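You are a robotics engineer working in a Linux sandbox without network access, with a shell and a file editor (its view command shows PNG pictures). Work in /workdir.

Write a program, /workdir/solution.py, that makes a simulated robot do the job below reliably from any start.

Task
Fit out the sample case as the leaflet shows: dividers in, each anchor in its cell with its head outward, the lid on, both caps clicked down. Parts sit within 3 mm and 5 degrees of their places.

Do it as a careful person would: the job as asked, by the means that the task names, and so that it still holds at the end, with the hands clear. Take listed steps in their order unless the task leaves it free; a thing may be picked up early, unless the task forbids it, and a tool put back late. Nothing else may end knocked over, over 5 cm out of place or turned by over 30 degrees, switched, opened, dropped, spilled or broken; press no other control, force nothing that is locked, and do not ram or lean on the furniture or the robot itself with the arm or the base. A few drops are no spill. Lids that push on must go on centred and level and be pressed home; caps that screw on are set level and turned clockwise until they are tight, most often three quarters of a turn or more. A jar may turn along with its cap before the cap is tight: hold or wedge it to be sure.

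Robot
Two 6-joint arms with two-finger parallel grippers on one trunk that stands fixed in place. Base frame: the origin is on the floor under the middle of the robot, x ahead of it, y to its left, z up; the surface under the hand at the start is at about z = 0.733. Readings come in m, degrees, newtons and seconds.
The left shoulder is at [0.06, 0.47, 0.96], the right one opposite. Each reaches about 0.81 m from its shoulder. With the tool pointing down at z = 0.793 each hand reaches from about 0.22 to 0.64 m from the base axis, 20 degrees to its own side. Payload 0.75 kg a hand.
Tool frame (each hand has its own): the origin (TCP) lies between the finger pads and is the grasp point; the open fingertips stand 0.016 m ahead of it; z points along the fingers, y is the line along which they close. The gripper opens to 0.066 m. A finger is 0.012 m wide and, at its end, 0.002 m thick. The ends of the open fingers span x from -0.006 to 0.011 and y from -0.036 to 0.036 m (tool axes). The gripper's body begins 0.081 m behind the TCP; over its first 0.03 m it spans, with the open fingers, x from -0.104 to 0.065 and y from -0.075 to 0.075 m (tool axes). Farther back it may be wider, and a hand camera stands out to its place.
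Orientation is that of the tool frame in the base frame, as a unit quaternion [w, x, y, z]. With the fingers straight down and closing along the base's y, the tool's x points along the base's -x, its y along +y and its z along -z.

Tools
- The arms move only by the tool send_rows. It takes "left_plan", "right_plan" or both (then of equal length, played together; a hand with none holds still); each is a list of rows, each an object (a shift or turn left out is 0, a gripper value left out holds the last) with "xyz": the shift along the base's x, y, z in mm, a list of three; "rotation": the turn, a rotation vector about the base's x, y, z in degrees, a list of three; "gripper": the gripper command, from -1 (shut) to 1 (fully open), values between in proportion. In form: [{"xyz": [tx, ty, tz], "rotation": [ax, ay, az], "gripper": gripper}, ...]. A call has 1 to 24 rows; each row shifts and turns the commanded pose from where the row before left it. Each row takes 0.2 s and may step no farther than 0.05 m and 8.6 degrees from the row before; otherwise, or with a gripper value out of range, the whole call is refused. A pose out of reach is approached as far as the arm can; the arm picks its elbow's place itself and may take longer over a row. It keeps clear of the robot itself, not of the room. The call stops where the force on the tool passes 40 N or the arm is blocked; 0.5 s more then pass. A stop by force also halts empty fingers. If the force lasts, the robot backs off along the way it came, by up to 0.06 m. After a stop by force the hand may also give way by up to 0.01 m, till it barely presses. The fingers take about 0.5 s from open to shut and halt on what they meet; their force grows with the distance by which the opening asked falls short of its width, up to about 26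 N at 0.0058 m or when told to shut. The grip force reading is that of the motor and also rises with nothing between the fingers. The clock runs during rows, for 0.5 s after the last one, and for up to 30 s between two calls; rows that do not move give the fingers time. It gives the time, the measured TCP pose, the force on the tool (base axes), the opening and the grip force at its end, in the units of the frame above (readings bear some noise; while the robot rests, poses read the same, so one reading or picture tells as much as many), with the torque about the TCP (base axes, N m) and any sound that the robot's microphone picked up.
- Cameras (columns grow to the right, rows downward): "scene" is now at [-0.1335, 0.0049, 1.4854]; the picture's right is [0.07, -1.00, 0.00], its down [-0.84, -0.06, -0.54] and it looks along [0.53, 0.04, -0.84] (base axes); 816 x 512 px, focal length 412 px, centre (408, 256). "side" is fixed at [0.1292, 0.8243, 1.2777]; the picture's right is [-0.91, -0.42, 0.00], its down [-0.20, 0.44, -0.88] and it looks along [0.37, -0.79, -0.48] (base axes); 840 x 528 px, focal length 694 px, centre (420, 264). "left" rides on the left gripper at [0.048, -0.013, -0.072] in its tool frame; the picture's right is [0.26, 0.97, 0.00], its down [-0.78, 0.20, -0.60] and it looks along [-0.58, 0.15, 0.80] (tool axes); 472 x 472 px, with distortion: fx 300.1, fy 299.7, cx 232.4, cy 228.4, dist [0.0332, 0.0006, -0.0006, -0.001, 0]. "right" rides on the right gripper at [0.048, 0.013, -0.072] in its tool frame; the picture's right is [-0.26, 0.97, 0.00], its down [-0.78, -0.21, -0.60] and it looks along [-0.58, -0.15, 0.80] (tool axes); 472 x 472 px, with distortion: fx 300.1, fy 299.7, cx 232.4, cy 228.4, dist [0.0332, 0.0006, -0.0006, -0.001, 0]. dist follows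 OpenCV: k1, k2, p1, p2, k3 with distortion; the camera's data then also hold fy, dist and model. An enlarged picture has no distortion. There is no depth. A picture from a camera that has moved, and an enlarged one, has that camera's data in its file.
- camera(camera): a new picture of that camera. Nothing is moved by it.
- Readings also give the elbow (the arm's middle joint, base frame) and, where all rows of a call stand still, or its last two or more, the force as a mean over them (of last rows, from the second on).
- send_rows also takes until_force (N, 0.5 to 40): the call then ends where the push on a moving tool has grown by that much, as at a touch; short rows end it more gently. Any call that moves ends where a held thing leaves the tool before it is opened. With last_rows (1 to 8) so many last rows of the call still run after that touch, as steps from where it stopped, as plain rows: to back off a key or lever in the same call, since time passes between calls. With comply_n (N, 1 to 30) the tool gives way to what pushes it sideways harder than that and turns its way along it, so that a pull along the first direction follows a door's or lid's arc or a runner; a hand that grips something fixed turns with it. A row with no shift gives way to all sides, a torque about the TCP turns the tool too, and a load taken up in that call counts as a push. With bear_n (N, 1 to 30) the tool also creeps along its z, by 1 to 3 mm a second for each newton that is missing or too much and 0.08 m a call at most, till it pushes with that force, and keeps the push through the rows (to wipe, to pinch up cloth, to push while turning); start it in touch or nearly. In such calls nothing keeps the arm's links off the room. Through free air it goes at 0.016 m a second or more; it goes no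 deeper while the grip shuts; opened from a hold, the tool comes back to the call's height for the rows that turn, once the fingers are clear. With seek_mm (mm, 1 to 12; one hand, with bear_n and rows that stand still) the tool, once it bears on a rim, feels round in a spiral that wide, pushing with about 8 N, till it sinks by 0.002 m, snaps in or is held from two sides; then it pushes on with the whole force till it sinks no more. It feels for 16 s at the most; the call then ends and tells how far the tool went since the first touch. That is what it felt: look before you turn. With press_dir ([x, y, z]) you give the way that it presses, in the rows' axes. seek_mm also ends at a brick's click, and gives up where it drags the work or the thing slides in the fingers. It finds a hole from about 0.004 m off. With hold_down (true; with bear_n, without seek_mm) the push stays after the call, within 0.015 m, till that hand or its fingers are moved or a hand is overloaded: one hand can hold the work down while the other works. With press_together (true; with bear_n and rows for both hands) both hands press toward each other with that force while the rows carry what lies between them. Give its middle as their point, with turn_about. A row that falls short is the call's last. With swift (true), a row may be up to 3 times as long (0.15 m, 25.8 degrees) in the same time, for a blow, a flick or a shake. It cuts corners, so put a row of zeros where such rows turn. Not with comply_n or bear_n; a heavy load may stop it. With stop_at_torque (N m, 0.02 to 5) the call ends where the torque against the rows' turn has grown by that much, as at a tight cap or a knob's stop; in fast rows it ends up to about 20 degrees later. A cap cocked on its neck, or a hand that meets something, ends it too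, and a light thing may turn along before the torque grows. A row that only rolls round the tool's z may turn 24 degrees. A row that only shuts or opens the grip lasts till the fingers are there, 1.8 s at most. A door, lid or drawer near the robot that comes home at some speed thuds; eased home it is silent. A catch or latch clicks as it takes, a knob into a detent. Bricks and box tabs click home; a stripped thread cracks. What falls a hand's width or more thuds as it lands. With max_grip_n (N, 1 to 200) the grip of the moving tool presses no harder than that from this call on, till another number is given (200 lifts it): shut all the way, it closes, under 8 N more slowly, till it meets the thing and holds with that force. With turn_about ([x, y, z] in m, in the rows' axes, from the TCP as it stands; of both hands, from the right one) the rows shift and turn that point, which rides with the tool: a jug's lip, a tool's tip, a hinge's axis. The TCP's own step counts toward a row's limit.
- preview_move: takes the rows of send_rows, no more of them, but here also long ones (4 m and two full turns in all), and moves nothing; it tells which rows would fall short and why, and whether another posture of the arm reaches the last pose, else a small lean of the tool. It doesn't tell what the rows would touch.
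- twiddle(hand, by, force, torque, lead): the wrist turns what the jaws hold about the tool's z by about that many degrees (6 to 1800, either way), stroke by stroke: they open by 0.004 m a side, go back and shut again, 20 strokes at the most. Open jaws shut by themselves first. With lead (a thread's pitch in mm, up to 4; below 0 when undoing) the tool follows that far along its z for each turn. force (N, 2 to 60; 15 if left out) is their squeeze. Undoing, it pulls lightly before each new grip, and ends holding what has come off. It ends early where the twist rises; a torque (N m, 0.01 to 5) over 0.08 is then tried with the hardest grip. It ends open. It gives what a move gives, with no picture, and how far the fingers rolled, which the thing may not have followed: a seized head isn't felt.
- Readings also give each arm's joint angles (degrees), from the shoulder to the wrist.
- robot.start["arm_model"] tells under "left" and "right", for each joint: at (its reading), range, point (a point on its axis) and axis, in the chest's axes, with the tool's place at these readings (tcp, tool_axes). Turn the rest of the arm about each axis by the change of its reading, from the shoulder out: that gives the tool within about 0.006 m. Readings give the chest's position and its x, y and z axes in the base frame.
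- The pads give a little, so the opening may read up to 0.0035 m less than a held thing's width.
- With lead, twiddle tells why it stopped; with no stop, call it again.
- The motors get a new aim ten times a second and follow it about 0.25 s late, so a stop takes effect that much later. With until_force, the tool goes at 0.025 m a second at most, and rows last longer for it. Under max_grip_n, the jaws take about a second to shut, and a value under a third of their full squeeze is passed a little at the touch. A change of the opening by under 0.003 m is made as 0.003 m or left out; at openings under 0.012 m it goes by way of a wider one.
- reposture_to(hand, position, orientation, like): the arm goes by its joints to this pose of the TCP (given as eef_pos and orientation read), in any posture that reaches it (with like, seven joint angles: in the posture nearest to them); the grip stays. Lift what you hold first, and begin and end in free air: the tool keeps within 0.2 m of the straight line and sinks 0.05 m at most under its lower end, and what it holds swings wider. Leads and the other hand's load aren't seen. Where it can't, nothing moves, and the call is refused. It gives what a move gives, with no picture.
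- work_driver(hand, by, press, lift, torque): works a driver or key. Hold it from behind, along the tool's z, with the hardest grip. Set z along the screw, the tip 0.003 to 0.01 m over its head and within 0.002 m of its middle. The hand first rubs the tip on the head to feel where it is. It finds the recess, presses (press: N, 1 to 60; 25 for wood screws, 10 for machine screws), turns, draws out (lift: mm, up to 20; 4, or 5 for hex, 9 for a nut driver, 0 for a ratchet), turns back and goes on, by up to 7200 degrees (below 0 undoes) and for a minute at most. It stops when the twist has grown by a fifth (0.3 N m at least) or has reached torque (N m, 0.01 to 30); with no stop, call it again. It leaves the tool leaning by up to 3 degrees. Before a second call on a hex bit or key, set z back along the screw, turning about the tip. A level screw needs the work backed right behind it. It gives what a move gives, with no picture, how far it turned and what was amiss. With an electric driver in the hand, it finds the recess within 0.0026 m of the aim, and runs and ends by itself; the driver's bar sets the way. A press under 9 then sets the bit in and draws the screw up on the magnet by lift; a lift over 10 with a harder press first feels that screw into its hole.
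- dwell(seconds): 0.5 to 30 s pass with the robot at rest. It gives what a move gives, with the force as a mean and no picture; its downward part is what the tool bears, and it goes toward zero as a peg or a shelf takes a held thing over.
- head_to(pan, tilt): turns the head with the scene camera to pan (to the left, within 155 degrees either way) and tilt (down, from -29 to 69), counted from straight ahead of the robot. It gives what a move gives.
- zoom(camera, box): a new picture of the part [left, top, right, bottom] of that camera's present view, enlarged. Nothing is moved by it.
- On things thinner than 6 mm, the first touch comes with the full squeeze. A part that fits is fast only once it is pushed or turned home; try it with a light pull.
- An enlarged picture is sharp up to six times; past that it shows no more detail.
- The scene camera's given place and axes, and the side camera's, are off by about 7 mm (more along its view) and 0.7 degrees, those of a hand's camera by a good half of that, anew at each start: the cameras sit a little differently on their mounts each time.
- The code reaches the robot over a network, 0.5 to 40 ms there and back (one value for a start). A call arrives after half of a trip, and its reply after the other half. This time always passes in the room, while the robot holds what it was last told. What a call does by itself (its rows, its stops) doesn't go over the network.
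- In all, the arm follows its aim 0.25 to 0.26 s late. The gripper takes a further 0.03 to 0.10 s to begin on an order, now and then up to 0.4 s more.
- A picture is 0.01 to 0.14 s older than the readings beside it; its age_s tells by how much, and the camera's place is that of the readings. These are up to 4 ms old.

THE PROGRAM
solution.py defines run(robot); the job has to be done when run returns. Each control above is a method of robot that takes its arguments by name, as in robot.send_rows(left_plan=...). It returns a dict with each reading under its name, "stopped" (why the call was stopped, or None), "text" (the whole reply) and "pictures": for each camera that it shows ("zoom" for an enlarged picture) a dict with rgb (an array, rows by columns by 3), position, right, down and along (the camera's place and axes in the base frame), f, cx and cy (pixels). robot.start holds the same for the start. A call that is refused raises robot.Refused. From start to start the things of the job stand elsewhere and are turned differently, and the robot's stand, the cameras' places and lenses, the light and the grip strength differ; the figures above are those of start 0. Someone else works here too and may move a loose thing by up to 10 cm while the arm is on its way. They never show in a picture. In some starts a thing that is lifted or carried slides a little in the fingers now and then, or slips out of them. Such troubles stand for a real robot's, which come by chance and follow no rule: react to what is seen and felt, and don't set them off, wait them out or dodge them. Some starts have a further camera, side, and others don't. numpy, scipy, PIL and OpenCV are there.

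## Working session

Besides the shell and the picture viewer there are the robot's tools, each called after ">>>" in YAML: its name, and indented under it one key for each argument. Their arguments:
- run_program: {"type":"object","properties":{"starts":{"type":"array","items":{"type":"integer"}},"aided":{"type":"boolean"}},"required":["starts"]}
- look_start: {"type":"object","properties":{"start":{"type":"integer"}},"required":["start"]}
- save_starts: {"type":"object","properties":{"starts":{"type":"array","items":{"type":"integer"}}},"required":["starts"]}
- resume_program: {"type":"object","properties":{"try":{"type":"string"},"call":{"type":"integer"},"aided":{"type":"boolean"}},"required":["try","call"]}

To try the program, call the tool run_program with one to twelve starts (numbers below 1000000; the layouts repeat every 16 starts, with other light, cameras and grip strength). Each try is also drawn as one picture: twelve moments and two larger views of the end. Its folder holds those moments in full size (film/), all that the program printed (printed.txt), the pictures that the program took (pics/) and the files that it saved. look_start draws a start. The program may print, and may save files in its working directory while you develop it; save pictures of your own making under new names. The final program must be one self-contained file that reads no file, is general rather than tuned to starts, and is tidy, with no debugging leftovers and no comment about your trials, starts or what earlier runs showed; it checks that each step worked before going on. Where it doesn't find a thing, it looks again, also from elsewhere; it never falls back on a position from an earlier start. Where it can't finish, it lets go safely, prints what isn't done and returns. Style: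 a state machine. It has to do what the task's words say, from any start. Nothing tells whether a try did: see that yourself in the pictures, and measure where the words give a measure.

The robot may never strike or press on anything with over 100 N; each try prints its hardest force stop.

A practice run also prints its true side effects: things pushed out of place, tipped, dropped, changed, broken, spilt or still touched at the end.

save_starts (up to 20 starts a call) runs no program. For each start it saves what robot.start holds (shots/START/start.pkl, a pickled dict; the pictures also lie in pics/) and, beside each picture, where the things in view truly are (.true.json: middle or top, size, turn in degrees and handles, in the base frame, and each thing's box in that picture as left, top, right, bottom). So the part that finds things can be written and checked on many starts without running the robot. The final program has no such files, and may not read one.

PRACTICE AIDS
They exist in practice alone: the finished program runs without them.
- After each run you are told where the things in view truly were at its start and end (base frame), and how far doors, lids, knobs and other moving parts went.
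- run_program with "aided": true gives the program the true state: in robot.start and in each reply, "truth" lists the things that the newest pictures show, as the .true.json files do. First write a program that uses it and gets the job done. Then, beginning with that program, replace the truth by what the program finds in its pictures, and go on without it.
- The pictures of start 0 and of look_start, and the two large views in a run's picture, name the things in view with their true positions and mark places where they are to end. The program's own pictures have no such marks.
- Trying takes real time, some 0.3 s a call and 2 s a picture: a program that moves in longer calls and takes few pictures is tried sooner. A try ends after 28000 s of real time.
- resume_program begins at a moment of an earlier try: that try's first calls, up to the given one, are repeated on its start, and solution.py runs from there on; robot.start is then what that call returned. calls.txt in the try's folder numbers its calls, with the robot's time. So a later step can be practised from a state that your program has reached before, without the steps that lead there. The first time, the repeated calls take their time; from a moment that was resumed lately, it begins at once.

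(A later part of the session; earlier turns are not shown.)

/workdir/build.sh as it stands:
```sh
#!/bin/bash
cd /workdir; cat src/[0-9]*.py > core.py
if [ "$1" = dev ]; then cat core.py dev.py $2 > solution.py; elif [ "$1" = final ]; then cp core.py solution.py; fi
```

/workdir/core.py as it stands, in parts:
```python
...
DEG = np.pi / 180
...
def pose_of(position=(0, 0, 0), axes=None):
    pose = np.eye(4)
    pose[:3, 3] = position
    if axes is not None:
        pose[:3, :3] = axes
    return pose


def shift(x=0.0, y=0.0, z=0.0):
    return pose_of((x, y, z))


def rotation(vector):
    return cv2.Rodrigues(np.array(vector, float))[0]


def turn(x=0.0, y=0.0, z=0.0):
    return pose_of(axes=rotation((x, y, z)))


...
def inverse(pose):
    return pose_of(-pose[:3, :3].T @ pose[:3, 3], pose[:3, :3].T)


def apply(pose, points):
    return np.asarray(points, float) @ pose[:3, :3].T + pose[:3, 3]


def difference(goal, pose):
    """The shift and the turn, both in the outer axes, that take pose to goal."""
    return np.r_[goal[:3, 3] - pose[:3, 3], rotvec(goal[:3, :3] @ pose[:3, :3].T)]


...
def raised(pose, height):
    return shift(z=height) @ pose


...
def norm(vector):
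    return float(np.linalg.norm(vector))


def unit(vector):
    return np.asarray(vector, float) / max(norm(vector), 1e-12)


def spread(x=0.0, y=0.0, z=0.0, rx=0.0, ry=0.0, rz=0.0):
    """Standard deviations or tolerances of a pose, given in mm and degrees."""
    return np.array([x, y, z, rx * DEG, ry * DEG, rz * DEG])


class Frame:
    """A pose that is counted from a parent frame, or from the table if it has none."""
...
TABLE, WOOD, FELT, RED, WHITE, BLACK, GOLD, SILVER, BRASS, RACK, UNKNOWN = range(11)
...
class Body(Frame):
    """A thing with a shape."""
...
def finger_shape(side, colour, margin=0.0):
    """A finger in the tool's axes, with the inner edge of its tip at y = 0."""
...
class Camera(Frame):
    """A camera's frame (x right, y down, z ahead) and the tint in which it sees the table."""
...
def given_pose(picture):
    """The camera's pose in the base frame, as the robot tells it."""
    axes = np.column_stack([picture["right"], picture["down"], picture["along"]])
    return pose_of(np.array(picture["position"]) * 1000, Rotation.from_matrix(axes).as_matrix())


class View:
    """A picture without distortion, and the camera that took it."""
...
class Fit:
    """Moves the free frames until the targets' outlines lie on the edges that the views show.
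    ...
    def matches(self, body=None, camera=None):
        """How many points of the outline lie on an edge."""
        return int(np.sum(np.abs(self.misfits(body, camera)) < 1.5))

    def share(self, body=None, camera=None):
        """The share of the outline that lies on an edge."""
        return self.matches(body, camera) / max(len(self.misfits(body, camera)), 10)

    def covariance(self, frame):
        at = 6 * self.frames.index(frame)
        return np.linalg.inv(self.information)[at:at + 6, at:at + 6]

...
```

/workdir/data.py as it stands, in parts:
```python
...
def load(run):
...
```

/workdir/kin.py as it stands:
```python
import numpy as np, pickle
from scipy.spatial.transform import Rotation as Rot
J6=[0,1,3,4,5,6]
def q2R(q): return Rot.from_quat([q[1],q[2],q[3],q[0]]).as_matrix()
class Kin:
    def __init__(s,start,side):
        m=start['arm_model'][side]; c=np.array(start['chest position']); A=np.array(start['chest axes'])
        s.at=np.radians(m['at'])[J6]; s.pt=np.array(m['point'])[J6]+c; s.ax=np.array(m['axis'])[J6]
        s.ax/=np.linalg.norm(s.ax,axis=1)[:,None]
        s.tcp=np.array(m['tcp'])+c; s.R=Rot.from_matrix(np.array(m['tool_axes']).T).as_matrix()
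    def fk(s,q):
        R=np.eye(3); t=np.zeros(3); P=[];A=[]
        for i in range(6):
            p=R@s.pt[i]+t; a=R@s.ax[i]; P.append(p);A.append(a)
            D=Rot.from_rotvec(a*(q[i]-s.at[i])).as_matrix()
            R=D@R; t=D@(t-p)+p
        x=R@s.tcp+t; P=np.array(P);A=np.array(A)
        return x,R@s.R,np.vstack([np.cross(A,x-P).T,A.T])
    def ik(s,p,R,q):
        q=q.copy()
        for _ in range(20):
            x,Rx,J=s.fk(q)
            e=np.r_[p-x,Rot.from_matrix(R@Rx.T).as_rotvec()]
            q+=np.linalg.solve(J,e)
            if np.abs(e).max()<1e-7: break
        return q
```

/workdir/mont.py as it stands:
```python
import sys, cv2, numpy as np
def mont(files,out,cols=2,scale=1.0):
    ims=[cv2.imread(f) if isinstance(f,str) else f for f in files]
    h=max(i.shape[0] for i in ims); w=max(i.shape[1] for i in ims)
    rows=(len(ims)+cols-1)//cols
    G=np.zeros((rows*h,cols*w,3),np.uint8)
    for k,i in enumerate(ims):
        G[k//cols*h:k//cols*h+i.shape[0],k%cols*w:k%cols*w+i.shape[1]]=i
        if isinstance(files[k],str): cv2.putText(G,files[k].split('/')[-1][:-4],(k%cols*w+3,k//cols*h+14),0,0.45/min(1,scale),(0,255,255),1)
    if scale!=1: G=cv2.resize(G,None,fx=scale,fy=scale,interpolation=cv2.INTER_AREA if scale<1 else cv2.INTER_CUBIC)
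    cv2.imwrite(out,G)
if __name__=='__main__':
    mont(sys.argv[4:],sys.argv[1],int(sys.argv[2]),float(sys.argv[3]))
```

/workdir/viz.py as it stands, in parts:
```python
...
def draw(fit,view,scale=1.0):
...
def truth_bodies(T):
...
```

View /workdir/tmp/a.png

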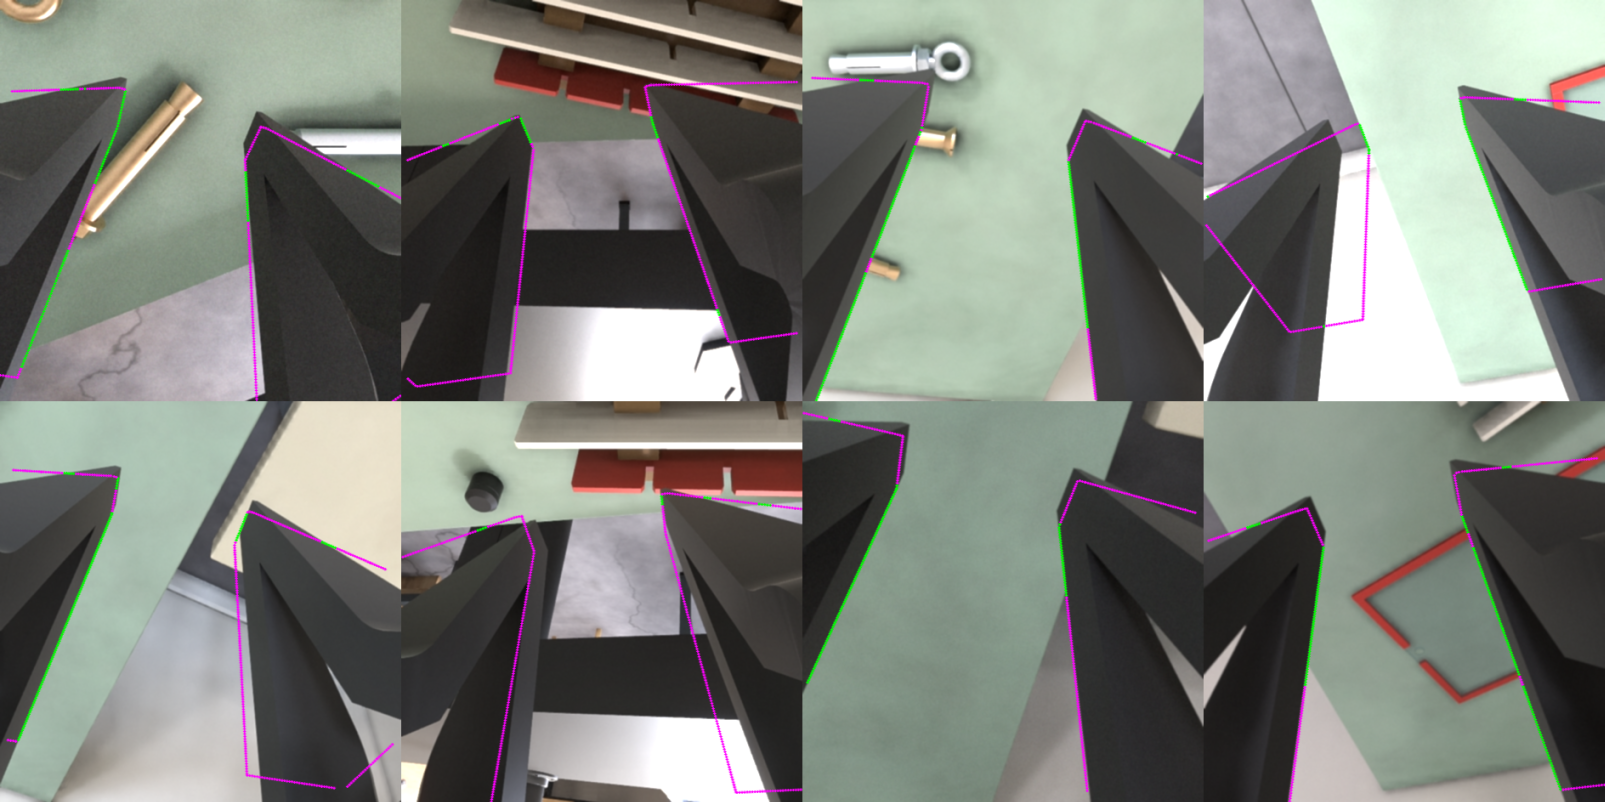

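```bash
cd /workdir && cat > tmp/t3.py <<'E'
import sys,time,pickle; sys.path.insert(0,'.')
from core import *; import data, viz; from mont import mont
np.set_printoptions(precision=1,suppress=True,linewidth=200)
def tool(last,side):
    w,x,y,z=last[side+'_orientation']; return pose_of(np.array(last[side+'_eef_pos'])*1000,Rotation.from_quat([x,y,z,w]).as_matrix())
ims=[];out=[]
for s in range(8):
    log,P=data.load(f'runs/007_start{s}'); B,z0=viz.truth_bodies(P[0]['truth'])
    for side in ('left','right'):
      for o in [o for o in P if o['cam']==side and o['tag']=='view']:
        p=data.pic(o); T=tool(o['last'],side); m=inverse(T)@given_pose(p); T=raised(T,-z0); hand=Frame(T)
        cam=Camera(side,p,m,hand); g=o['last'][side+'_finger_gap']*1000
        F=[Body('f',finger_shape(k,UNKNOWN,3),shift(y=k*g/2),hand) for k in (-1,1)]
        v=View(cam,p); best=None
        for r in (12,25,40):
            hand.pose=T
            f=Fit([v],B,B+F,{hand:spread(8,8,8,3,3,3)},r)
            f=Fit([v],B,B+F,{hand:spread(8,8,8,3,3,3)},8)
            if best is None or f.matches()>best[0].matches(): best=(f,hand.pose)
        f,hand.pose=best
        d=difference(hand.pose,T); dl=difference(inverse(T)@hand.pose,np.eye(4))
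        if s<3: print(s,side[0],np.array(o['last'][side+'_joint angles'])[[0,1,3,4,5,6]].round(),'base',d[:3],d[3:]/DEG,'tool',dl[:3],dl[3:]/DEG,round(f.share(),2),f.matches())
        out.append((s,side,o['last'],T,hand.pose,f.share(),z0,log[0][2],f.covariance(hand)))
        if s<1: ims.append(viz.draw(f,v))
pickle.dump(out,open('tmp/handfits.pkl','wb'))
mont(ims[:12],'tmp/a.png',4,0.7)
E
time python tmp/t3.py
```

```text
0 l [ 50.   6. 115.  20.  28. -31.] base [-0.1  7.8 -1.5] [-1.1  2.   3.8] tool [ 6.8  3.1 -2.8] [-0.2 -0.3 -4.4] 0.93 491
0 l [ 65.  -2. 126. -41.  40.  76.] base [-4.1  7.3 -2.4] [-1.6  0.9  3.7] tool [ 6.4  5.7 -1.3] [-0.6  0.5 -4.1] 0.83 614
0 l [  10.   15.  112.   38.   66. -119.] base [3.9 4.6 3.7] [-0.3  2.   4. ] tool [ 2.4  1.9 -6.3] [-0.8 -1.1 -4.3] 0.88 545
0 l [50. 30. 78. -7. 47. 14.] base [-1.9  6.7 -1.6] [-1.7  1.2  3.5] tool [ 5.9  3.9 -1. ] [ 0.3 -0.1 -4.1] 0.83 400
0 l [47. 38. 60.  0. 66.  0.] base [-1.7  5.8  0. ] [-1.3  1.1  3.5] tool [ 5.2  2.7 -1.6] [ 0.6 -0.2 -3.8] 0.87 406
0 l [ 38.  -1. 133.  13.  15. -17.] base [-1.6  7.2 -0.3] [-1.7  1.3  4. ] tool [ 5.3  4.2 -3.1] [-0.4 -0.2 -4.5] 0.84 496
0 l [ 42.  39.  56.  14.  75. -49.] base [2.1 5.7 2.1] [-0.6  1.6  3.5] tool [ 4.8  2.1 -3.8] [ 0.5 -0.6 -3.8] 0.96 600
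0 r [   2.   -2.  131.   42.   58. -113.] base [-2.1 -3.7  2.5] [ 1.   2.4 -1.6] tool [ 1.6  2.1 -4.1] [-1.1 -1.   2.6] 0.93 855
0 r [ 63.  25.  94. -40.  55.  90.] base [-0.4 -2.2  0.3] [ 0.2 -0.1 -3.1] tool [ 0.  -2.2 -0.3] [ 1.6 -0.1  2.6] 0.98 425
0 r [ 57.  35.  80. -27.  55.  72.] base [-0.9 -2.3  0.7] [-0.1  0.3 -3.1] tool [ 0.5 -2.4 -1. ] [1.4 0.4 2.8] 0.94 295
0 r [ 38.   9. 131. -36.   9.  43.] base [-2.7 -4.2 -0.2] [-0.1  1.  -3. ] tool [ 3.7 -2.4 -2.3] [1.3 1.  2.7] 0.97 423
0 r [ 16.  18. 112.  47.  43. -95.] base [-3.2 -3.8  2.5] [ 1.   2.5 -1.6] tool [ 2.3  2.3 -4.5] [-1.3 -0.5  2.9] 0.92 461
0 r [ 64.  28.  93. -36.  53.  86.] base [-0.3 -3.   0.6] [ 0.1 -0.  -3. ] tool [-0.1 -3.  -0.6] [1.4 0.  2.7] 0.96 364
0 r [ 18.  22.  92.  27.  69. -99.] base [-1.  -6.1  3.6] [-0.1  2.5 -1.9] tool [ 3.5  2.7 -5.5] [-1.4 -0.6  2.7] 0.93 576
1 l [ 36.  11. 122. -16.  14.  21.] base [ 6.4 -4.4 -5.8] [ 1.6  0.  -1.9] tool [-3.3 -0.6  9.1] [-0.1  0.8  2.3] 0.88 573
1 l [ 27.   4. 128.  49.  32. -83.] base [-1.4 -8.5 -5.8] [ 0.7  0.1 -2.6] tool [-3.  -3.9  9.1] [1.4 0.8 2.2] 0.92 457
1 l [ 58.  24.  89. -24.  46.  50.] base [ 8.1 -2.1 -4.5] [ 1.6 -0.6 -1.4] tool [-5.1  1.   7.9] [-0.8 -0.   2.1] 0.94 443
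1 l [ 38.  31.  68.   3.  71. -16.] base [ 2.5 -2.9 -7.9] [ 1.5 -0.1 -1.6] tool [-2.4  0.4  8.4] [-0.7  1.2  1.8] 0.96 407
1 l [ 60.  14. 106. -31.  36.  53.] base [ 8.2 -3.5 -3.9] [ 1.7 -0.8 -1.4] tool [-5.3  0.6  8.1] [-0.8  0.   2.2] 0.93 471
1 l [ 38.  12. 118.  36.  21. -52.] base [ 0.6 -8.3 -6.1] [ 1.1  0.  -2.6] tool [-2.7 -3.6  9.3] [1.  1.  2.4] 0.92 378
1 l [ 51.  23.  96. -27.  42.  56.] base [ 9.  -1.4 -4.7] [ 1.7 -0.4 -1.5] tool [-5.8  0.3  8.4] [-0.8 -0.1  2.1] 0.87 490
1 r [ 34. -13. 136.  36.  34. -62.] base [-1.3 -3.4  3.7] [ 1.  -1.   0.1] tool [ 1.   0.1 -5.1] [ 0.4 -1.3 -0.4] 0.92 721
1 r [ 47.   9. 128. -23.  10.  27.] base [-5.   0.1  2.2] [ 1.4 -0.3  0.8] tool [ 1.9  3.3 -3.9] [-1.2 -1.2 -0.2] 0.85 463
1 r [  13.    0.  120.   40.   60. -100.] base [ 1.2 -3.8  0.3] [ 1.  -1.5  0. ] tool [ 3.  -1.  -2.4] [ 1.2 -0.9 -0.9] 0.95 777
1 r [ 40. -19. 144.  19.  23. -28.] base [-3.5 -3.2  4.2] [ 1.1 -0.8  0.3] tool [ 1.5  0.8 -6.1] [-0.2 -1.4 -0.2] 0.94 658
1 r [ 63.  33.  84. -38.  56.  86.] base [-8.1  3.3 -1.4] [1.1 1.  1.4] tool [ 7.6  2.9 -3.5] [-1.7  1.1 -0.6] 0.89 383
1 r [ 28.  -8. 146.  56.  32. -96.] base [-0.9 -6.   2.7] [ 0.2 -1.1 -0.2] tool [ 3.5 -0.4 -5.7] [ 1.  -0.5 -0.4] 0.92 694
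1 r [ 22.  24. 108.  48.  32. -81.] base [-0.1 -4.9  0. ] [ 0.6 -1.3 -0.3] tool [ 3.7 -1.9 -2.6] [ 0.9 -1.  -0.3] 0.97 462
2 l [ 58.  20.  91. -31.  49.  60.] base [-28.8 -24.4 -18.7] [ 2.8 -3.9  9.9] tool [ 28.2 -31.1   3.3] [-8.6 -2.9 -6.4] 0.31 212
2 l [ 70.  20.  91. -34.  52.  68.] base [18.   6.6 -9.7] [ 5.8  1.5 -1.8] tool [-6.7 12.1 16.5] [-3.1  3.3  4.3] 0.11 69
2 l [ 12.   1. 131.  47.  26. -73.] base [ 8.6 13.3 12.8] [-3.1  0.9  3.8] tool [ -4.2  15.3 -12.7] [ 0.2 -1.7 -4.7] 0.22 143
2 l [ 36.   8. 108.  20.  33. -32.] base [ 4.2 11.9  8.1] [-4.9  3.   5.1] tool [  1.5  10.4 -10.7] [ 1.6 -2.2 -7.2] 0.83 624
2 l [ 41.   8. 110.  31.  37. -54.] base [9.2 9.3 9.4] [-4.4  3.6  5.1] tool [  0.2  11.2 -11.6] [ 1.1 -3.3 -6.8] 0.88 455
2 l [ 26. -13. 147.  49.  26. -77.] base [ 9.5 11.2 10.5] [-4.4  2.1  6.4] tool [ -1.4  13.6 -11.8] [-0.3 -2.9 -7.5] 0.89 716
2 l [ 50.  34.  63.   4.  63. -13.] base [1.2 8.1 5.9] [-4.2  4.5  3.2] tool [ 4.1  5.  -7.8] [ 4.5 -1.5 -5.1] 0.97 393
2 r [ 59.  40.  52. -22.  93.  99.] base [-3.9  4.8  4.4] [-1.  -2.1 -0.8] tool [ 4.   1.1 -6.4] [-0.2 -2.2  1.1] 0.95 531
2 r [ 36. -26. 148.  20.  26. -32.] base [-5.1 -5.2 -1.2] [-1.4 -0.1  0.6] tool [ 6.7  0.8 -3. ] [ 0.4  1.  -1. ] 0.9 503
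2 r [ 63.  34.  86. -40.  47.  80.] base [-6.6  2.5  4. ] [-0.3 -1.4  0.2] tool [ 2.9  3.3 -6.9] [ 0.3 -1.3 -0.4] 0.95 434
2 r [ 62.  14. 113. -43.  54. 103.] base [-4.5  3.9  3.7] [-0.1 -1.7  0.6] tool [ 2.3  2.4 -6.2] [-0.6 -1.7 -0.3] 0.88 412
2 r [ 23.  19.  87.  15.  64. -54.] base [-2.2 -7.   1.3] [-2.2 -0.1 -0.3] tool [ 6.6 -0.2 -3.4] [0.9 2.1 0. ] 0.92 536
2 r [ 72.  45.  48. -34.  94.  99.] base [-5.3  4.2  5. ] [-0.1 -2.3 -0.6] tool [ 2.6  1.2 -7.9] [-0.4 -2.1  1.1] 0.86 470
2 r [  13.   16.  116.   47.   46. -102.] base [-5.3 -6.  -2. ] [-1.8  0.7  0.9] tool [ 6.7  4.4 -2. ] [-0.9  1.9 -0.4] 0.93 508
real	1m30.157s
user	2m58.443s
sys	0m0.653s
```

View /workdir/tmp/a.png

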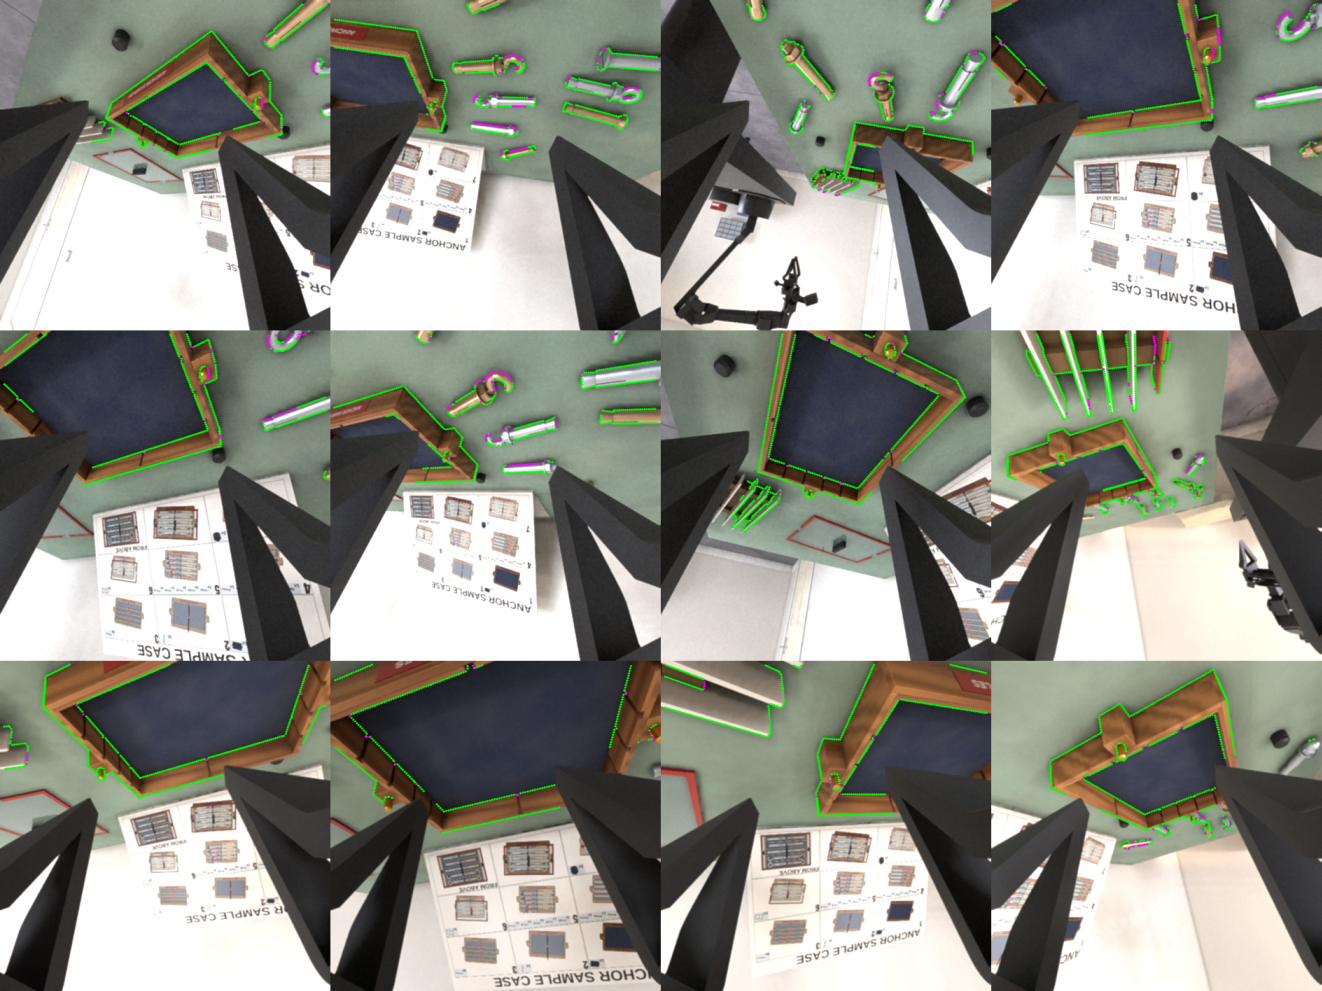

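```bash
cd /workdir && export OMP_NUM_THREADS=1 && cat > tmp/t4.py <<'E'
import sys,time,pickle; sys.path.insert(0,'.')
from core import *; from kin import Kin,J6
np.set_printoptions(precision=2,suppress=True,linewidth=220)
out=pickle.load(open('tmp/handfits.pkl','rb'))
def skew(v): return np.array([[0,-v[2],v[1]],[v[2],0,-v[0]],[-v[1],v[0],0]])
def feats(K,q,T):
    x,R,J=K.fk(q); J=J.copy(); J[:3]*=1000; R=T[:3,:3]; p=T[:3,3]; Z=np.zeros((3,3)); I=np.eye(3)
    w=p-200*R[:,2]; sh=K.pt[1]*1000
    F={}
    F['joint']=J*2*DEG
    F['toolp']=np.vstack([R,Z])*4; F['toolr']=np.vstack([Z,R])*2*DEG
    F['mountr']=np.vstack([skew(R@[48,0,-72])@R,R])*.4*DEG
    F['basep']=np.vstack([I,Z])*4; F['tcpr']=np.vstack([Z,I])*2*DEG
    F['baser']=np.vstack([-skew(p-[400,0,100]),I])*1*DEG
    F['grav']=J*(J[2]/300)*1*DEG
    return F
for names in (['joint','toolp','mountr'],['joint','toolp','mountr','grav'],['joint','toolp','toolr'],['joint','toolp','toolr','grav'],['toolp','toolr','basep','baser'],['toolp','toolr','basep','tcpr'],['joint','toolp','toolr','basep','tcpr']):
    res=[];loo=[]
    for s in range(8):
        for side in ('left','right'):
            D=[o for o in out if o[0]==s and o[1]==side and o[5]>0.7]
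            if len(D)<6: continue
            K=Kin(D[0][7],side); A=[];b=[];W=[]
            for o in D:
                F=feats(K,np.radians(o[2][side+'_joint angles'])[J6],o[3]); A.append(np.hstack([F[n] for n in names])); b.append(difference(o[4],o[3]))
            A=np.array(A);b=np.array(b); w=1/spread(.5,.5,.5,.15,.15,.15)
            def sol(ix):
                a=(A[ix]*w[:,None]).reshape(-1,A.shape[2]); return np.linalg.solve(a.T@a+np.eye(A.shape[2]),a.T@(b[ix]*w).ravel())
            th=sol(np.arange(len(D))); res+=list(b-A@th)
            for i in range(len(D)): loo.append(b[i]-A[i]@sol(np.delete(np.arange(len(D)),i)))
            if names==['joint','toolp','mountr','grav']: print(s,side,th[:6]*2,th[6:9]*4,th[9:12]*.4,th[12:])
    u=spread(1,1,1,1,1,1); print(names,np.sqrt(np.mean(np.square(res),0))/u,np.sqrt(np.mean(np.square(loo),0))/u)
print(np.mean([o[5]>.7 for o in out]))
E
python tmp/t4.py
```

```text
['joint', 'toolp', 'mountr'] [0.65 0.91 0.8  0.13 0.15 0.13] [0.97 1.34 1.05 0.17 0.19 0.17]
0 left [-0.53  0.17 -0.91  0.97 -0.1   2.95] [ 2.81  0.63 -3.59] [-0.19 -0.33 -0.12] [ 0.    0.16 -1.38 -0.04  1.16  0.  ]
0 right [-0.44  1.06 -0.79  0.25  1.4   2.11] [ 1.97  2.3  -4.65] [-0.08 -0.17  0.06] [ 0.    0.28 -0.18  0.27  0.04  0.  ]
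1 left [ 0.17  0.88 -0.41 -1.21  0.98 -1.05] [-4.91 -0.86  7.03] [ 0.34 -0.01  0.05] [ 0.    0.29  0.01 -0.22 -0.01 -0.  ]
1 right [-0.05 -1.09  1.13  1.13 -1.42 -1.25] [ 3.3   0.69 -3.09] [-0.41 -0.26 -0.06] [ 0.   -0.49  0.49 -0.8  -0.54 -0.  ]
2 right [ 0.71  0.37  0.09 -2.25  0.19  1.58] [ 4.38 -0.02 -4.77] [0.1  0.2  0.07] [ 0.    0.15  0.17 -0.04 -0.22 -0.  ]
3 left [-0.81  1.31 -0.97  0.3   3.19 -2.95] [-20.65  11.14   8.49] [ 0.24 -0.54  0.02] [ 0.    0.3  -0.86  0.13 -0.78 -0.  ]
3 right [-0.83 -0.51  0.31  2.51 -0.52 -1.99] [-2.36  2.84  1.16] [ 0.53 -0.07 -0.11] [ 0.   -0.1   0.15  0.31  0.54  0.  ]
4 left [-0.72 -0.33  0.92  2.13 -0.71 -2.03] [-2.36  0.51 -1.03] [-0.25 -0.14  0.08] [ 0.   -0.    0.21 -0.39 -0.74  0.  ]
4 right [ 1.46 -0.71  1.99 -2.61 -1.94 -2.27] [-2.24  2.44 -0.18] [ 0.56  0.43 -0.1 ] [ 0.   -0.17  1.38  0.29 -0.26  0.  ]
5 left [-0.88 -1.34  1.61  2.94 -1.58  3.13] [-0.71 -0.21  3.98] [ 0.07 -0.05 -0.12] [ 0.   -0.32  0.99  0.56 -0.1  -0.  ]
5 right [-0.48  0.63 -0.91 -0.13  2.09 -2.27] [-4.21 -2.05  0.23] [-0.3  -0.12 -0.07] [ 0.    0.17 -0.28 -0.38  0.   -0.  ]
6 left [-0.73  0.97 -0.81  0.97  1.89 -0.61] [-2.19  3.09  0.15] [-0.25  0.34 -0.  ] [ 0.    0.28 -0.18  0.44 -0.13 -0.  ]
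6 right [-1.02  0.83 -0.79  1.5   1.41 -5.58] [-3.77 -2.01  1.49] [-0.13  0.07 -0.2 ] [ 0.    0.32 -0.56  0.92  0.41 -0.  ]
7 left [-0.85 -1.78  2.02  3.28 -2.42 -1.29] [ 3.15 -2.09 -3.51] [-0.34 -0.1   0.06] [ 0.   -0.51  0.56 -0.45 -0.04 -0.  ]
7 right [-0.06  0.24  0.81  0.15  0.12  3.39] [ 2.22  1.24 -2.14] [ 0.27 -0.19  0.13] [ 0.    0.13  0.49 -0.32 -0.62  0.  ]
['joint', 'toolp', 'mountr', 'grav'] [0.59 0.88 0.56 0.13 0.14 0.12] [0.9  1.36 0.92 0.19 0.2  0.17]
['joint', 'toolp', 'toolr'] [0.65 0.91 0.8  0.13 0.15 0.13] [0.97 1.35 1.05 0.17 0.19 0.17]
['joint', 'toolp', 'toolr', 'grav'] [0.59 0.88 0.56 0.13 0.14 0.12] [0.9  1.37 0.92 0.18 0.2  0.17]
['toolp', 'toolr', 'basep', 'baser'] [1.41 2.04 3.15 0.82 0.77 0.67] [2.28 3.15 4.13 0.98 0.95 0.79]
['toolp', 'toolr', 'basep', 'tcpr'] [1.55 1.94 2.21 0.48 0.38 0.68] [2.22 2.7  2.61 0.71 0.56 0.79]
['joint', 'toolp', 'toolr', 'basep', 'tcpr'] [0.43 0.56 0.49 0.12 0.1  0.13] [0.8  1.01 0.81 0.18 0.19 0.16]
0.9642857142857143
```

```bash
cd /workdir && python - <<'E'
import cv2,numpy as np
from mont import mont
ims=[]
for side in ('left','right'):
  for s in range(16):
    import pickle
    p=pickle.load(open(f'shots/{s}/start.pkl','rb'))['pictures'][side]
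    im=p['rgb'][...,::-1].copy(); cv2.putText(im,f"{s} f{p['f']:.0f} {p['cx']:.0f} {p['cy']:.0f}",(5,40),0,1.2,(0,255,255),3); cv2.line(im,(0,170),(472,170),(0,0,255),2); cv2.line(im,(236,0),(236,472),(0,0,255),2); ims.append(im)
mont(ims,'tmp/a.png',8,0.38)
E
```

```text
(no output)
```

View /workdir/tmp/a.png

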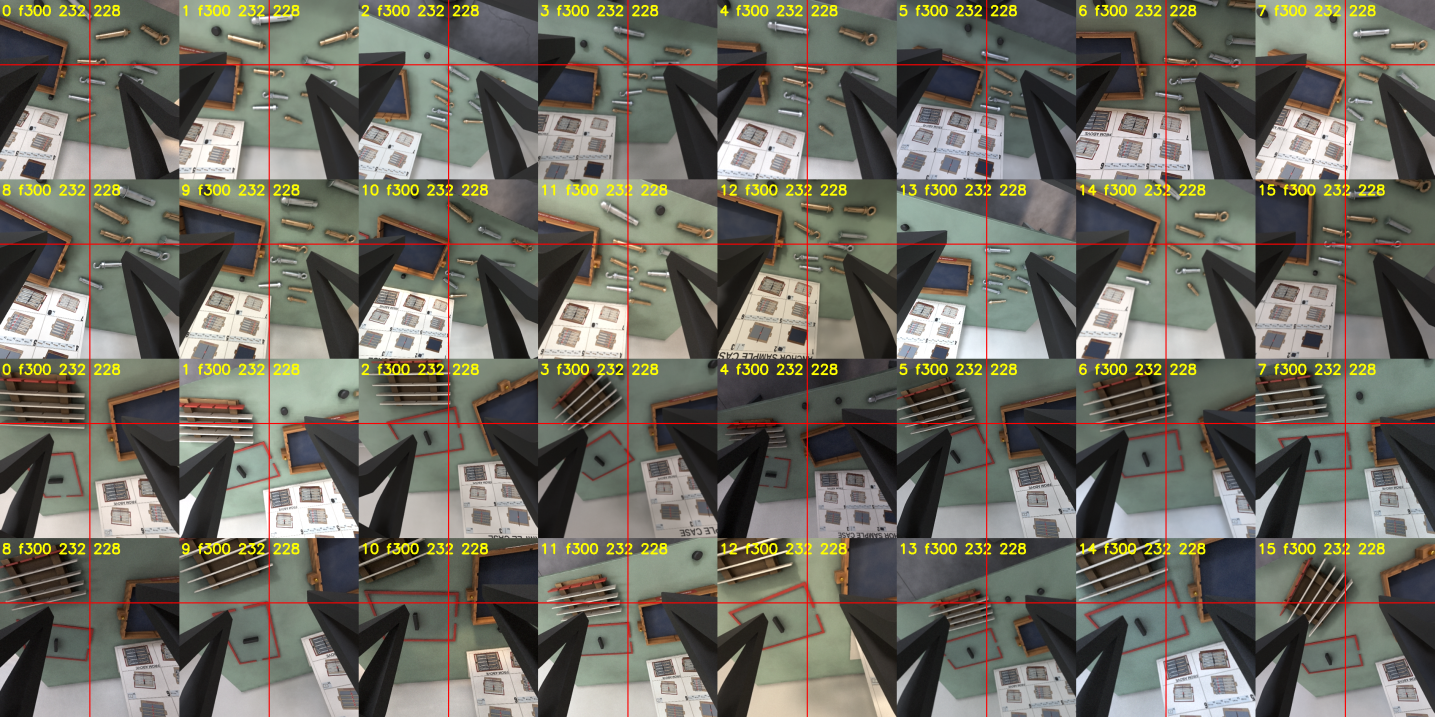

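```bash
cd /workdir
export OMP_NUM_THREADS=1 && cat > tmp/t5.py <<'E'
import sys,time,pickle; sys.path.insert(0,'.')
import numpy as np
from kin import *
np.set_printoptions(precision=2,suppress=True,linewidth=220)
for s in range(8):
    log=pickle.load(open(f'runs/007_start{s}/log.pkl','rb'))
    for side in ('left','right'):
        K=Kin(log[0][2],side); prev=np.radians(log[0][2][side+'_joint angles'])[J6]; E=[];T=[];S=[];G=[];JI=[]
        for n,k,o in log:
            if n=='send_rows' and side+'_plan' in k:
                if 'out of reach' in o['text'] or o['stopped']: break
                if 'cmd' not in o: continue
                q=np.radians(o[side+'_joint angles'])[J6]; qc=K.ik(o['cmd'][1],o['cmd'][2],q); x,R,J=K.fk(q)
                E.append(np.degrees(qc-q)); T.append(J.T@np.r_[o[side+'_force'],o[side+'_wrist_torque']]); S.append(np.degrees(q-prev)); G.append(J[2]); prev=q
        if s<2:
            for e,t,d in zip(E,T,S): print(s,side[0],e,t,d.round())
E
python tmp/t5.py; cat tmp/an2.py
```

```text
0 l [-0.45 -0.27  1.14  0.08 -1.94 -0.29] [0.18 0.15 1.79 0.22 0.85 0.12] [-76. -54.  57.  -0.  -3. -76.]
0 l [ 0.46 -0.02  0.3   0.62 -1.99 -0.85] [ 0.   -0.09  2.18 -0.18  1.25 -0.01] [ 73.  34.  -3.  20. -63.  -9.]
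0 l [ 0.64 -0.18  0.59 -2.02 -0.9   2.78] [ 0.03  0.22 -2.22 -0.4  -1.24 -0.  ] [ 14.  -7.  11. -61.  11. 107.]
0 l [-0.19  0.67 -0.33  0.77 -1.36 -1.31] [ 0.85  0.14  2.29 -0.2   1.29  0.13] [ -54.   17.  -14.   79.   27. -195.]
0 l [ 0.23  0.09  0.37 -0.71 -1.98  1.23] [-0.91  0.57  3.09 -0.12  1.99 -0.03] [ 40.  14. -34. -44. -19. 133.]
0 l [ 0.03 -0.41  0.82 -0.06 -2.06  0.06] [0.87 1.99 4.24 0.27 2.83 0.11] [ -4.   8. -19.   7.  19. -14.]
0 l [-0.82  0.56  0.3   2.62 -2.56 -3.  ] [ 0.55  0.12 -2.33  0.16 -0.92  0.03] [ -9. -38.  73.  13. -51. -17.]
0 l [ 0.45 -0.91  0.75 -0.02 -1.58 -0.25] [ 0.32  2.09  4.67 -0.19  3.36  0.15] [  4.  40. -77.   1.  60. -33.]
0 r [-0.8  -0.89  0.35 -0.02 -1.03 -0.55] [-0.16  0.95  1.66 -0.08  0.03  0.12] [-63. -37.  23.   0.  15. -63.]
0 r [-0.03  0.63  0.05  0.98 -1.18 -1.73] [ 0.51  0.58  2.5  -0.68  0.99  0.03] [ 24.  27.  12.  42. -32. -91.]
0 r [ 0.4  -0.09  0.07 -0.89 -0.75  1.51] [-1.21  0.17  2.96  0.39  1.89 -0.  ] [ 62.  27. -37. -82.  -3. 203.]
0 r [-0.27 -0.57  0.75 -0.37 -1.61  0.34] [-1.08  0.66  3.58  0.32  2.35  0.06] [ -6.  10. -14.  13.   0. -18.]
0 r [-0.46 -0.72  0.78 -5.03 -1.31  4.73] [ 1.    0.94 -1.81 -0.01 -0.9  -0.  ] [-20. -26.  51.  -9. -46. -29.]
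0 r [-0.31  0.27 -0.03  1.17 -0.89 -1.34] [ 1.2  -0.08  2.39 -0.35  1.4  -0.01] [ -22.    9.  -18.   83.   34. -138.]
0 r [ 0.17  0.25 -0.3  -0.77 -0.74  1.45] [-1.28  0.33  3.12  0.15  1.97 -0.16] [ 48.  10. -20. -83.  10. 181.]
0 r [-0.1  -0.52  0.73  0.37 -1.63 -0.5 ] [ 1.18  0.31  2.82 -0.01  1.83  0.14] [ -46.   -6.   -0.   63.   16. -185.]
1 l [-0.37 -0.22  0.24 -0.32 -1.18 -0.31] [ 0.01  0.62  0.21  0.17 -0.57  0.11] [-63. -36.  24.   0.  12. -63.]
1 l [ 0.18  0.06 -0.24 -1.23 -1.41  1.4 ] [-0.88  0.13  2.65 -0.08  1.45 -0.06] [ 59.  40.   3. -16. -77.  44.]
1 l [ 0.09 -0.66  0.74  1.59 -1.06 -1.8 ] [-0.87  0.47 -2.35  0.45 -1.26  0.16] [ -10.   -6.    6.   65.   18. -104.]
1 l [ 0.13 -0.11 -0.31 -0.46 -0.8   0.95] [-0.86  0.94  3.33  0.19  1.86 -0.07] [ 32.  20. -39. -73.  14. 133.]
1 l [-0.09 -0.45  0.71 -0.09 -1.68 -0.1 ] [0.5  0.76 2.31 0.14 1.61 0.12] [-20.   7. -21.  27.  25. -66.]
1 l [ 0.61 -1.23  1.17 -1.85 -1.32  2.54] [-0.02  0.8  -2.42 -0.34 -1.4  -0.03] [ 21. -17.  37. -34. -35.  69.]
1 l [-0.47  0.57  0.61  2.48 -0.99 -2.95] [ 0.62 -1.64 -1.47  0.23 -0.31  0.03] [ -21.   -2.   12.   67.  -15. -105.]
1 l [ 0.43  0.23 -0.26 -0.99 -0.98  1.52] [-0.98  0.13  2.57  0.08  1.54 -0.05] [ 13.  11. -21. -63.  21. 108.]
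1 l [-0.27  0.59  0.45  1.1  -1.34 -0.65] [ 0.25 -1.76 -1.33  0.08 -0.12 -0.17] [-19.   3.  10.  53.  -2.  46.]
1 l [-0.62 -0.38  0.21  0.38 -0.73 -1.17] [-0.5   0.2  -2.56  0.48 -1.74  0.19] [-32.  -4.  10.   1.   8. -35.]
1 l [-0.25  0.57 -0.3   0.45 -1.13 -0.34] [ 0.29  0.06  2.61 -0.39  1.5  -0.09] [ -7.   5. -10.  -0.   1.  14.]
1 l [ 0.02 -1.13  1.47 -0.1  -2.1  -0.52] [-0.09  0.31 -1.7   0.1  -1.46  0.1 ] [  2. -21.  -1. -27.  23. -85.]
1 l [ 0.02 -1.13  1.47 -0.1  -2.1  -0.52] [-0.08 -0.02 -2.07  0.11 -1.53  0.1 ] [0. 0. 0. 0. 0. 0.]
1 l [ 0.02 -1.13  1.47 -0.1  -2.1  -0.52] [-0.11 -0.03 -2.25 -0.06 -1.5   0.08] [0. 0. 0. 0. 0. 0.]
1 l [ 0.02 -1.13  1.47 -0.1  -2.1  -0.52] [ 0.04  0.19 -1.72  0.04 -1.27  0.08] [0. 0. 0. 0. 0. 0.]
1 l [-0.67 -1.82  1.94  0.08 -0.98 -0.61] [ 0.24 -0.02 -1.86  0.39 -1.26  0.12] [-17. -32.  12.  -0.  19. -18.]
1 r [-1.32  0.19  0.26 -0.01 -1.31 -1.06] [0.12 0.49 2.52 0.31 0.91 0.09] [-75. -55.  49.   0.   5. -75.]
1 r [ 0.47  0.9   0.26  2.55 -2.16 -2.5 ] [ 0.25  0.3   2.19 -0.31  1.13  0.  ] [ 55.  16.  17.  36. -57. -40.]
1 r [ 0.01  0.87 -0.14 -4.55 -2.28  5.08] [-1.09 -0.47  2.04 -0.03  1.22 -0.01] [ 13.  22.  -8. -59. -24.  89.]
1 r [-0.49  0.62 -0.15  0.59 -1.03 -1.47] [ 1.18  0.66  3.22 -0.32  1.6   0.18] [ -33.   -9.   -8.   63.   50. -127.]
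1 r [ 0.76  0.92  1.57  1.95 -3.58 -1.49] [-0.8  -0.19 -2.38 -0.05 -1.17 -0.02] [ 26. -19.  24. -21. -37.  71.]
1 r [ 0.38  0.82 -1.25 -0.65 -0.64  1.67] [-1.66  0.96  3.79  0.3   2.34 -0.14] [ 24.  52. -60. -57.  33. 114.]
1 r [-0.7   1.02  1.11  4.71 -1.16 -5.51] [-0.31 -0.31 -2.68  0.55 -0.99  0.07] [ -35.  -41.   62.   94.  -25. -182.]
1 r [-0.54  0.31  0.16  2.18 -1.27 -2.09] [ 1.44  0.01  2.8  -0.26  1.57 -0.01] [ -6.  32. -38.  -8.   1.  15.]
1 r [-0.17  0.82 -0.36  0.34 -1.4   0.77] [ 0.25  1.01  3.34 -0.11  1.66 -0.16] [ 11.  -4.   0. -48.  21. 219.]
1 r [-0.16  0.11 -0.01 -0.08 -1.75  0.09] [0.48 1.08 3.99 0.3  2.47 0.12] [ -17.   11.  -26.    0.   16. -121.]
1 r [ 0.05 -1.51  2.17 -0.1  -2.32  0.21] [ 0.3  -0.28 -3.37  0.31 -2.2   0.13] [-22. -25.  22.   0.   2. -22.]
1 r [ 0.05 -1.51  2.17 -0.1  -2.32  0.21] [-0.04 -0.12 -3.    0.13 -2.03  0.12] [0. 0. 0. 0. 0. 0.]
1 r [ 0.15 -1.31  2.07 -0.1  -2.22  0.31] [ 0.1  -0.56 -3.56  0.06 -2.02  0.08] [-0. -0.  0.  0. -0. -0.]
1 r [ 0.15 -1.31  2.07 -0.1  -2.22  0.51] [ 0.32 -0.07 -3.03  0.15 -1.94  0.07] [ 0.  0.  0.  0.  0. -0.]
1 r [-0.52 -1.21  2.16 -0.21 -1.61 -0.16] [ 0.26 -0.46 -2.42  0.42 -1.12  0.13] [-17. -33.  13.   0.  20. -17.]
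import sys; sys.path.insert(0,'.')
from kin import *
np.set_printoptions(precision=2,suppress=True,linewidth=200,floatmode='fixed',sign=' ')
log=pickle.load(open('runs/004_start0/log.pkl','rb'))
K=Kin(log[0][2],'right'); cmd=None; D=[]
B=np.array([[.716,.698,0],[-.698,.716,0],[0,0,1]])
for i,(n,k,o) in enumerate(log):
    if 'cmd' in o and o['cmd'][0]=='right': cmd=o['cmd']
    if cmd is None or 'right_eef_pos' not in o: continue
    qr=np.radians(o['right_joint angles'])[J6]
    x,R,J=K.fk(qr)
    dr=B@Rot.from_matrix(q2R(o['right_orientation'])@R.T).as_rotvec(degrees=True); dp=B@(o['right_eef_pos']-x)*1000
    D.append(np.r_[dr,dp,B@o['right_force'],B@o['right_wrist_torque'],np.degrees(qr)])
    if i<14 or 27<i<33 or i>164: print(i,o['time'],o['right_orientation'],o['right_eef_pos'],o['right_joint angles'],dr,(B@o['right_force'])[[0,2]],round((B@o['right_wrist_torque'])[1],2),o['chest position'])
D=np.array(D); print(D[:,:6].std(0))
tg=D[:,14]+D[:,6]/17*0.5
for lag in (0,1,2):
    print(lag,np.array([np.corrcoef(tg[40:85],D[40-lag:85-lag,c])[0,1] for c in range(12)]),np.array([np.corrcoef(np.diff(tg)[39:],D[40-lag:len(D)-lag,c])[0,1] for c in range(12)]))
print(np.diff(tg[40:]).std(),tg[112:].std())
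```

```bash
cd /workdir && cat > src/50_chain.py <<'E'

# ----------------------------------------------------------------------------------------- kinematics

JOINTS = [0, 1, 3, 4, 5, 6]
WRIST_BEHIND = 200.0


def downward(yaw, lean=0.0):
    """The hand's axes, fingers down and camera toward yaw. A positive lean takes the wrist away from that side."""
    return turn(z=yaw) @ turn(x=np.pi) @ turn(y=lean)


class Chain:
    """The six joints of an arm, in the base frame."""

    def __init__(self, start, side):
        model = start["arm_model"][side]
        chest = pose_of(np.array(start["chest position"]) * 1000, np.array(start["chest axes"]).T)
        self.at = np.array(model["at"])[JOINTS] * DEG
        self.limits = np.array(model["range"])[JOINTS] * DEG
        self.points = apply(chest, np.array(model["point"])[JOINTS] * 1000)
        self.axes = np.array([unit(chest[:3, :3] @ model["axis"][j]) for j in JOINTS])
        axes = Rotation.from_matrix(chest[:3, :3] @ np.array(model["tool_axes"]).T).as_matrix()
        self.tool = pose_of(apply(chest, np.array(model["tcp"]) * 1000), axes)
        self.shoulder = self.points[1]

    def forward(self, joints):
        """The tool's pose, and its shift and turn per radian of each joint."""
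        pose, points, axes = np.eye(4), [], []
        for point, axis, angle in zip(self.points, self.axes, joints - self.at):
            points.append(apply(pose, point))
            axes.append(pose[:3, :3] @ axis)
            swing = rotation(axis * angle)
            pose = pose @ pose_of(point - swing @ point, swing)
        pose = pose @ self.tool
        return pose, np.hstack([np.cross(axes, pose[:3, 3] - points), axes]).T

    def stretch(self, pose):
        """How far the wrist is from the shoulder."""
        return norm(pose[:3, 3] - WRIST_BEHIND * pose[:3, 2] - self.shoulder)

    def solve(self, goal):
        """The joint angles, with the elbow up and the wrist bent down, that come nearest to a pose."""
        joints = np.array([45, 20, 90, 0, 0, 0]) * DEG
        for _ in range(12):
            pose, rates = self.forward(joints)
            miss = apply(goal, (0, 0, -WRIST_BEHIND)) - apply(pose, (0, 0, -WRIST_BEHIND))
            if norm(miss) < 1:
                break
            wrist_rates = rates[:3, :3] - WRIST_BEHIND * np.cross(rates[3:, :3].T, pose[:3, 2]).T
            joints[:3] += np.clip(np.linalg.solve(wrist_rates, miss), -0.5, 0.5)
            joints[2] = max(joints[2], 5 * DEG)
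        pose, rates = self.forward(joints)
        roll, bend = rates[3:, 3], rates[3:, 4]
        wrist = np.column_stack([roll, bend, np.cross(roll, bend)])
        joints[3:] = Rotation.from_matrix(wrist.T @ goal[:3, :3] @ pose[:3, :3].T @ wrist).as_euler("XYX")
        return self.refine(goal, joints)

    def refine(self, goal, joints):
        for _ in range(2):
            pose, rates = self.forward(joints)
            joints = joints + np.clip(np.linalg.solve(rates, difference(goal, pose)), -0.1, 0.1)
        return joints

    def strain(self, pose):
        """0 for a pose that the arm takes with ease, 1 at the bounds of what it should be asked."""
        if self.stretch(pose) > 600:
            return 1 + (self.stretch(pose) - 590) / 70
        joints = self.solve(pose)
        room = np.minimum(joints - self.limits[:, 0], self.limits[:, 1] - joints).min() / DEG
        return max(0.0, (self.stretch(pose) - 520) / 70, (22 - room) / 12,
                   (abs(joints[3]) / DEG - 65) / 20, (28 - joints[4] / DEG) / 14)

E
./build.sh && cat > tmp/t6.py <<'E'
import sys,time,pickle; sys.path.insert(0,'.')
from core import *
np.set_printoptions(precision=2,suppress=True,linewidth=220)
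s=pickle.load(open('shots/0/start.pkl','rb')); rng=np.random.default_rng(0)
for side in ('left','right'):
    c=Chain(s,side); t=time.time(); err=[]
    for i in range(200):
        q=rng.uniform([-30,-30,25,-80,15,-170],[90,60,150,80,110,170])*DEG
        err.append(np.abs(c.solve(c.forward(q)[0])-q).max()/DEG)
    print(side,np.max(err),(time.time()-t)/200)
    for lean in (0,25,-25):
        P=shift(400,-50,760)@downward(-90*DEG,lean*DEG); print(lean,c.solve(P)/DEG,c.stretch(P),c.strain(P))
E
python tmp/t6.py
```

```text
left 5.6307064354146776e-05 0.001372542381286621
0 [ 56.88 202.05  -6.46 168.45   4.17 -21.69] 621.2975346844697 1.4471076383495676
25 [ 52.02  56.84  59.52  21.45  45.47 129.27] 552.8248068592686 0.7369012524287747
-25 [ 60.57  88.75  22.19 -13.38 102.57 141.23] 693.8276012131171 2.4832514459016726
right 71.59321394918217 0.0014115595817565918
0 [ 51.01  52.2   65.    -0.03  62.84 -39.  ] 540.3452846143844 0.3496734836043259
25 [ 55.97  80.84  10.59 -14.37 109.16 -36.29] 608.6724352995548 1.2667490757079252
-25 [ 44.63  43.57  87.03  31.2   35.4  -68.87] 477.9693230644049 0.0
```

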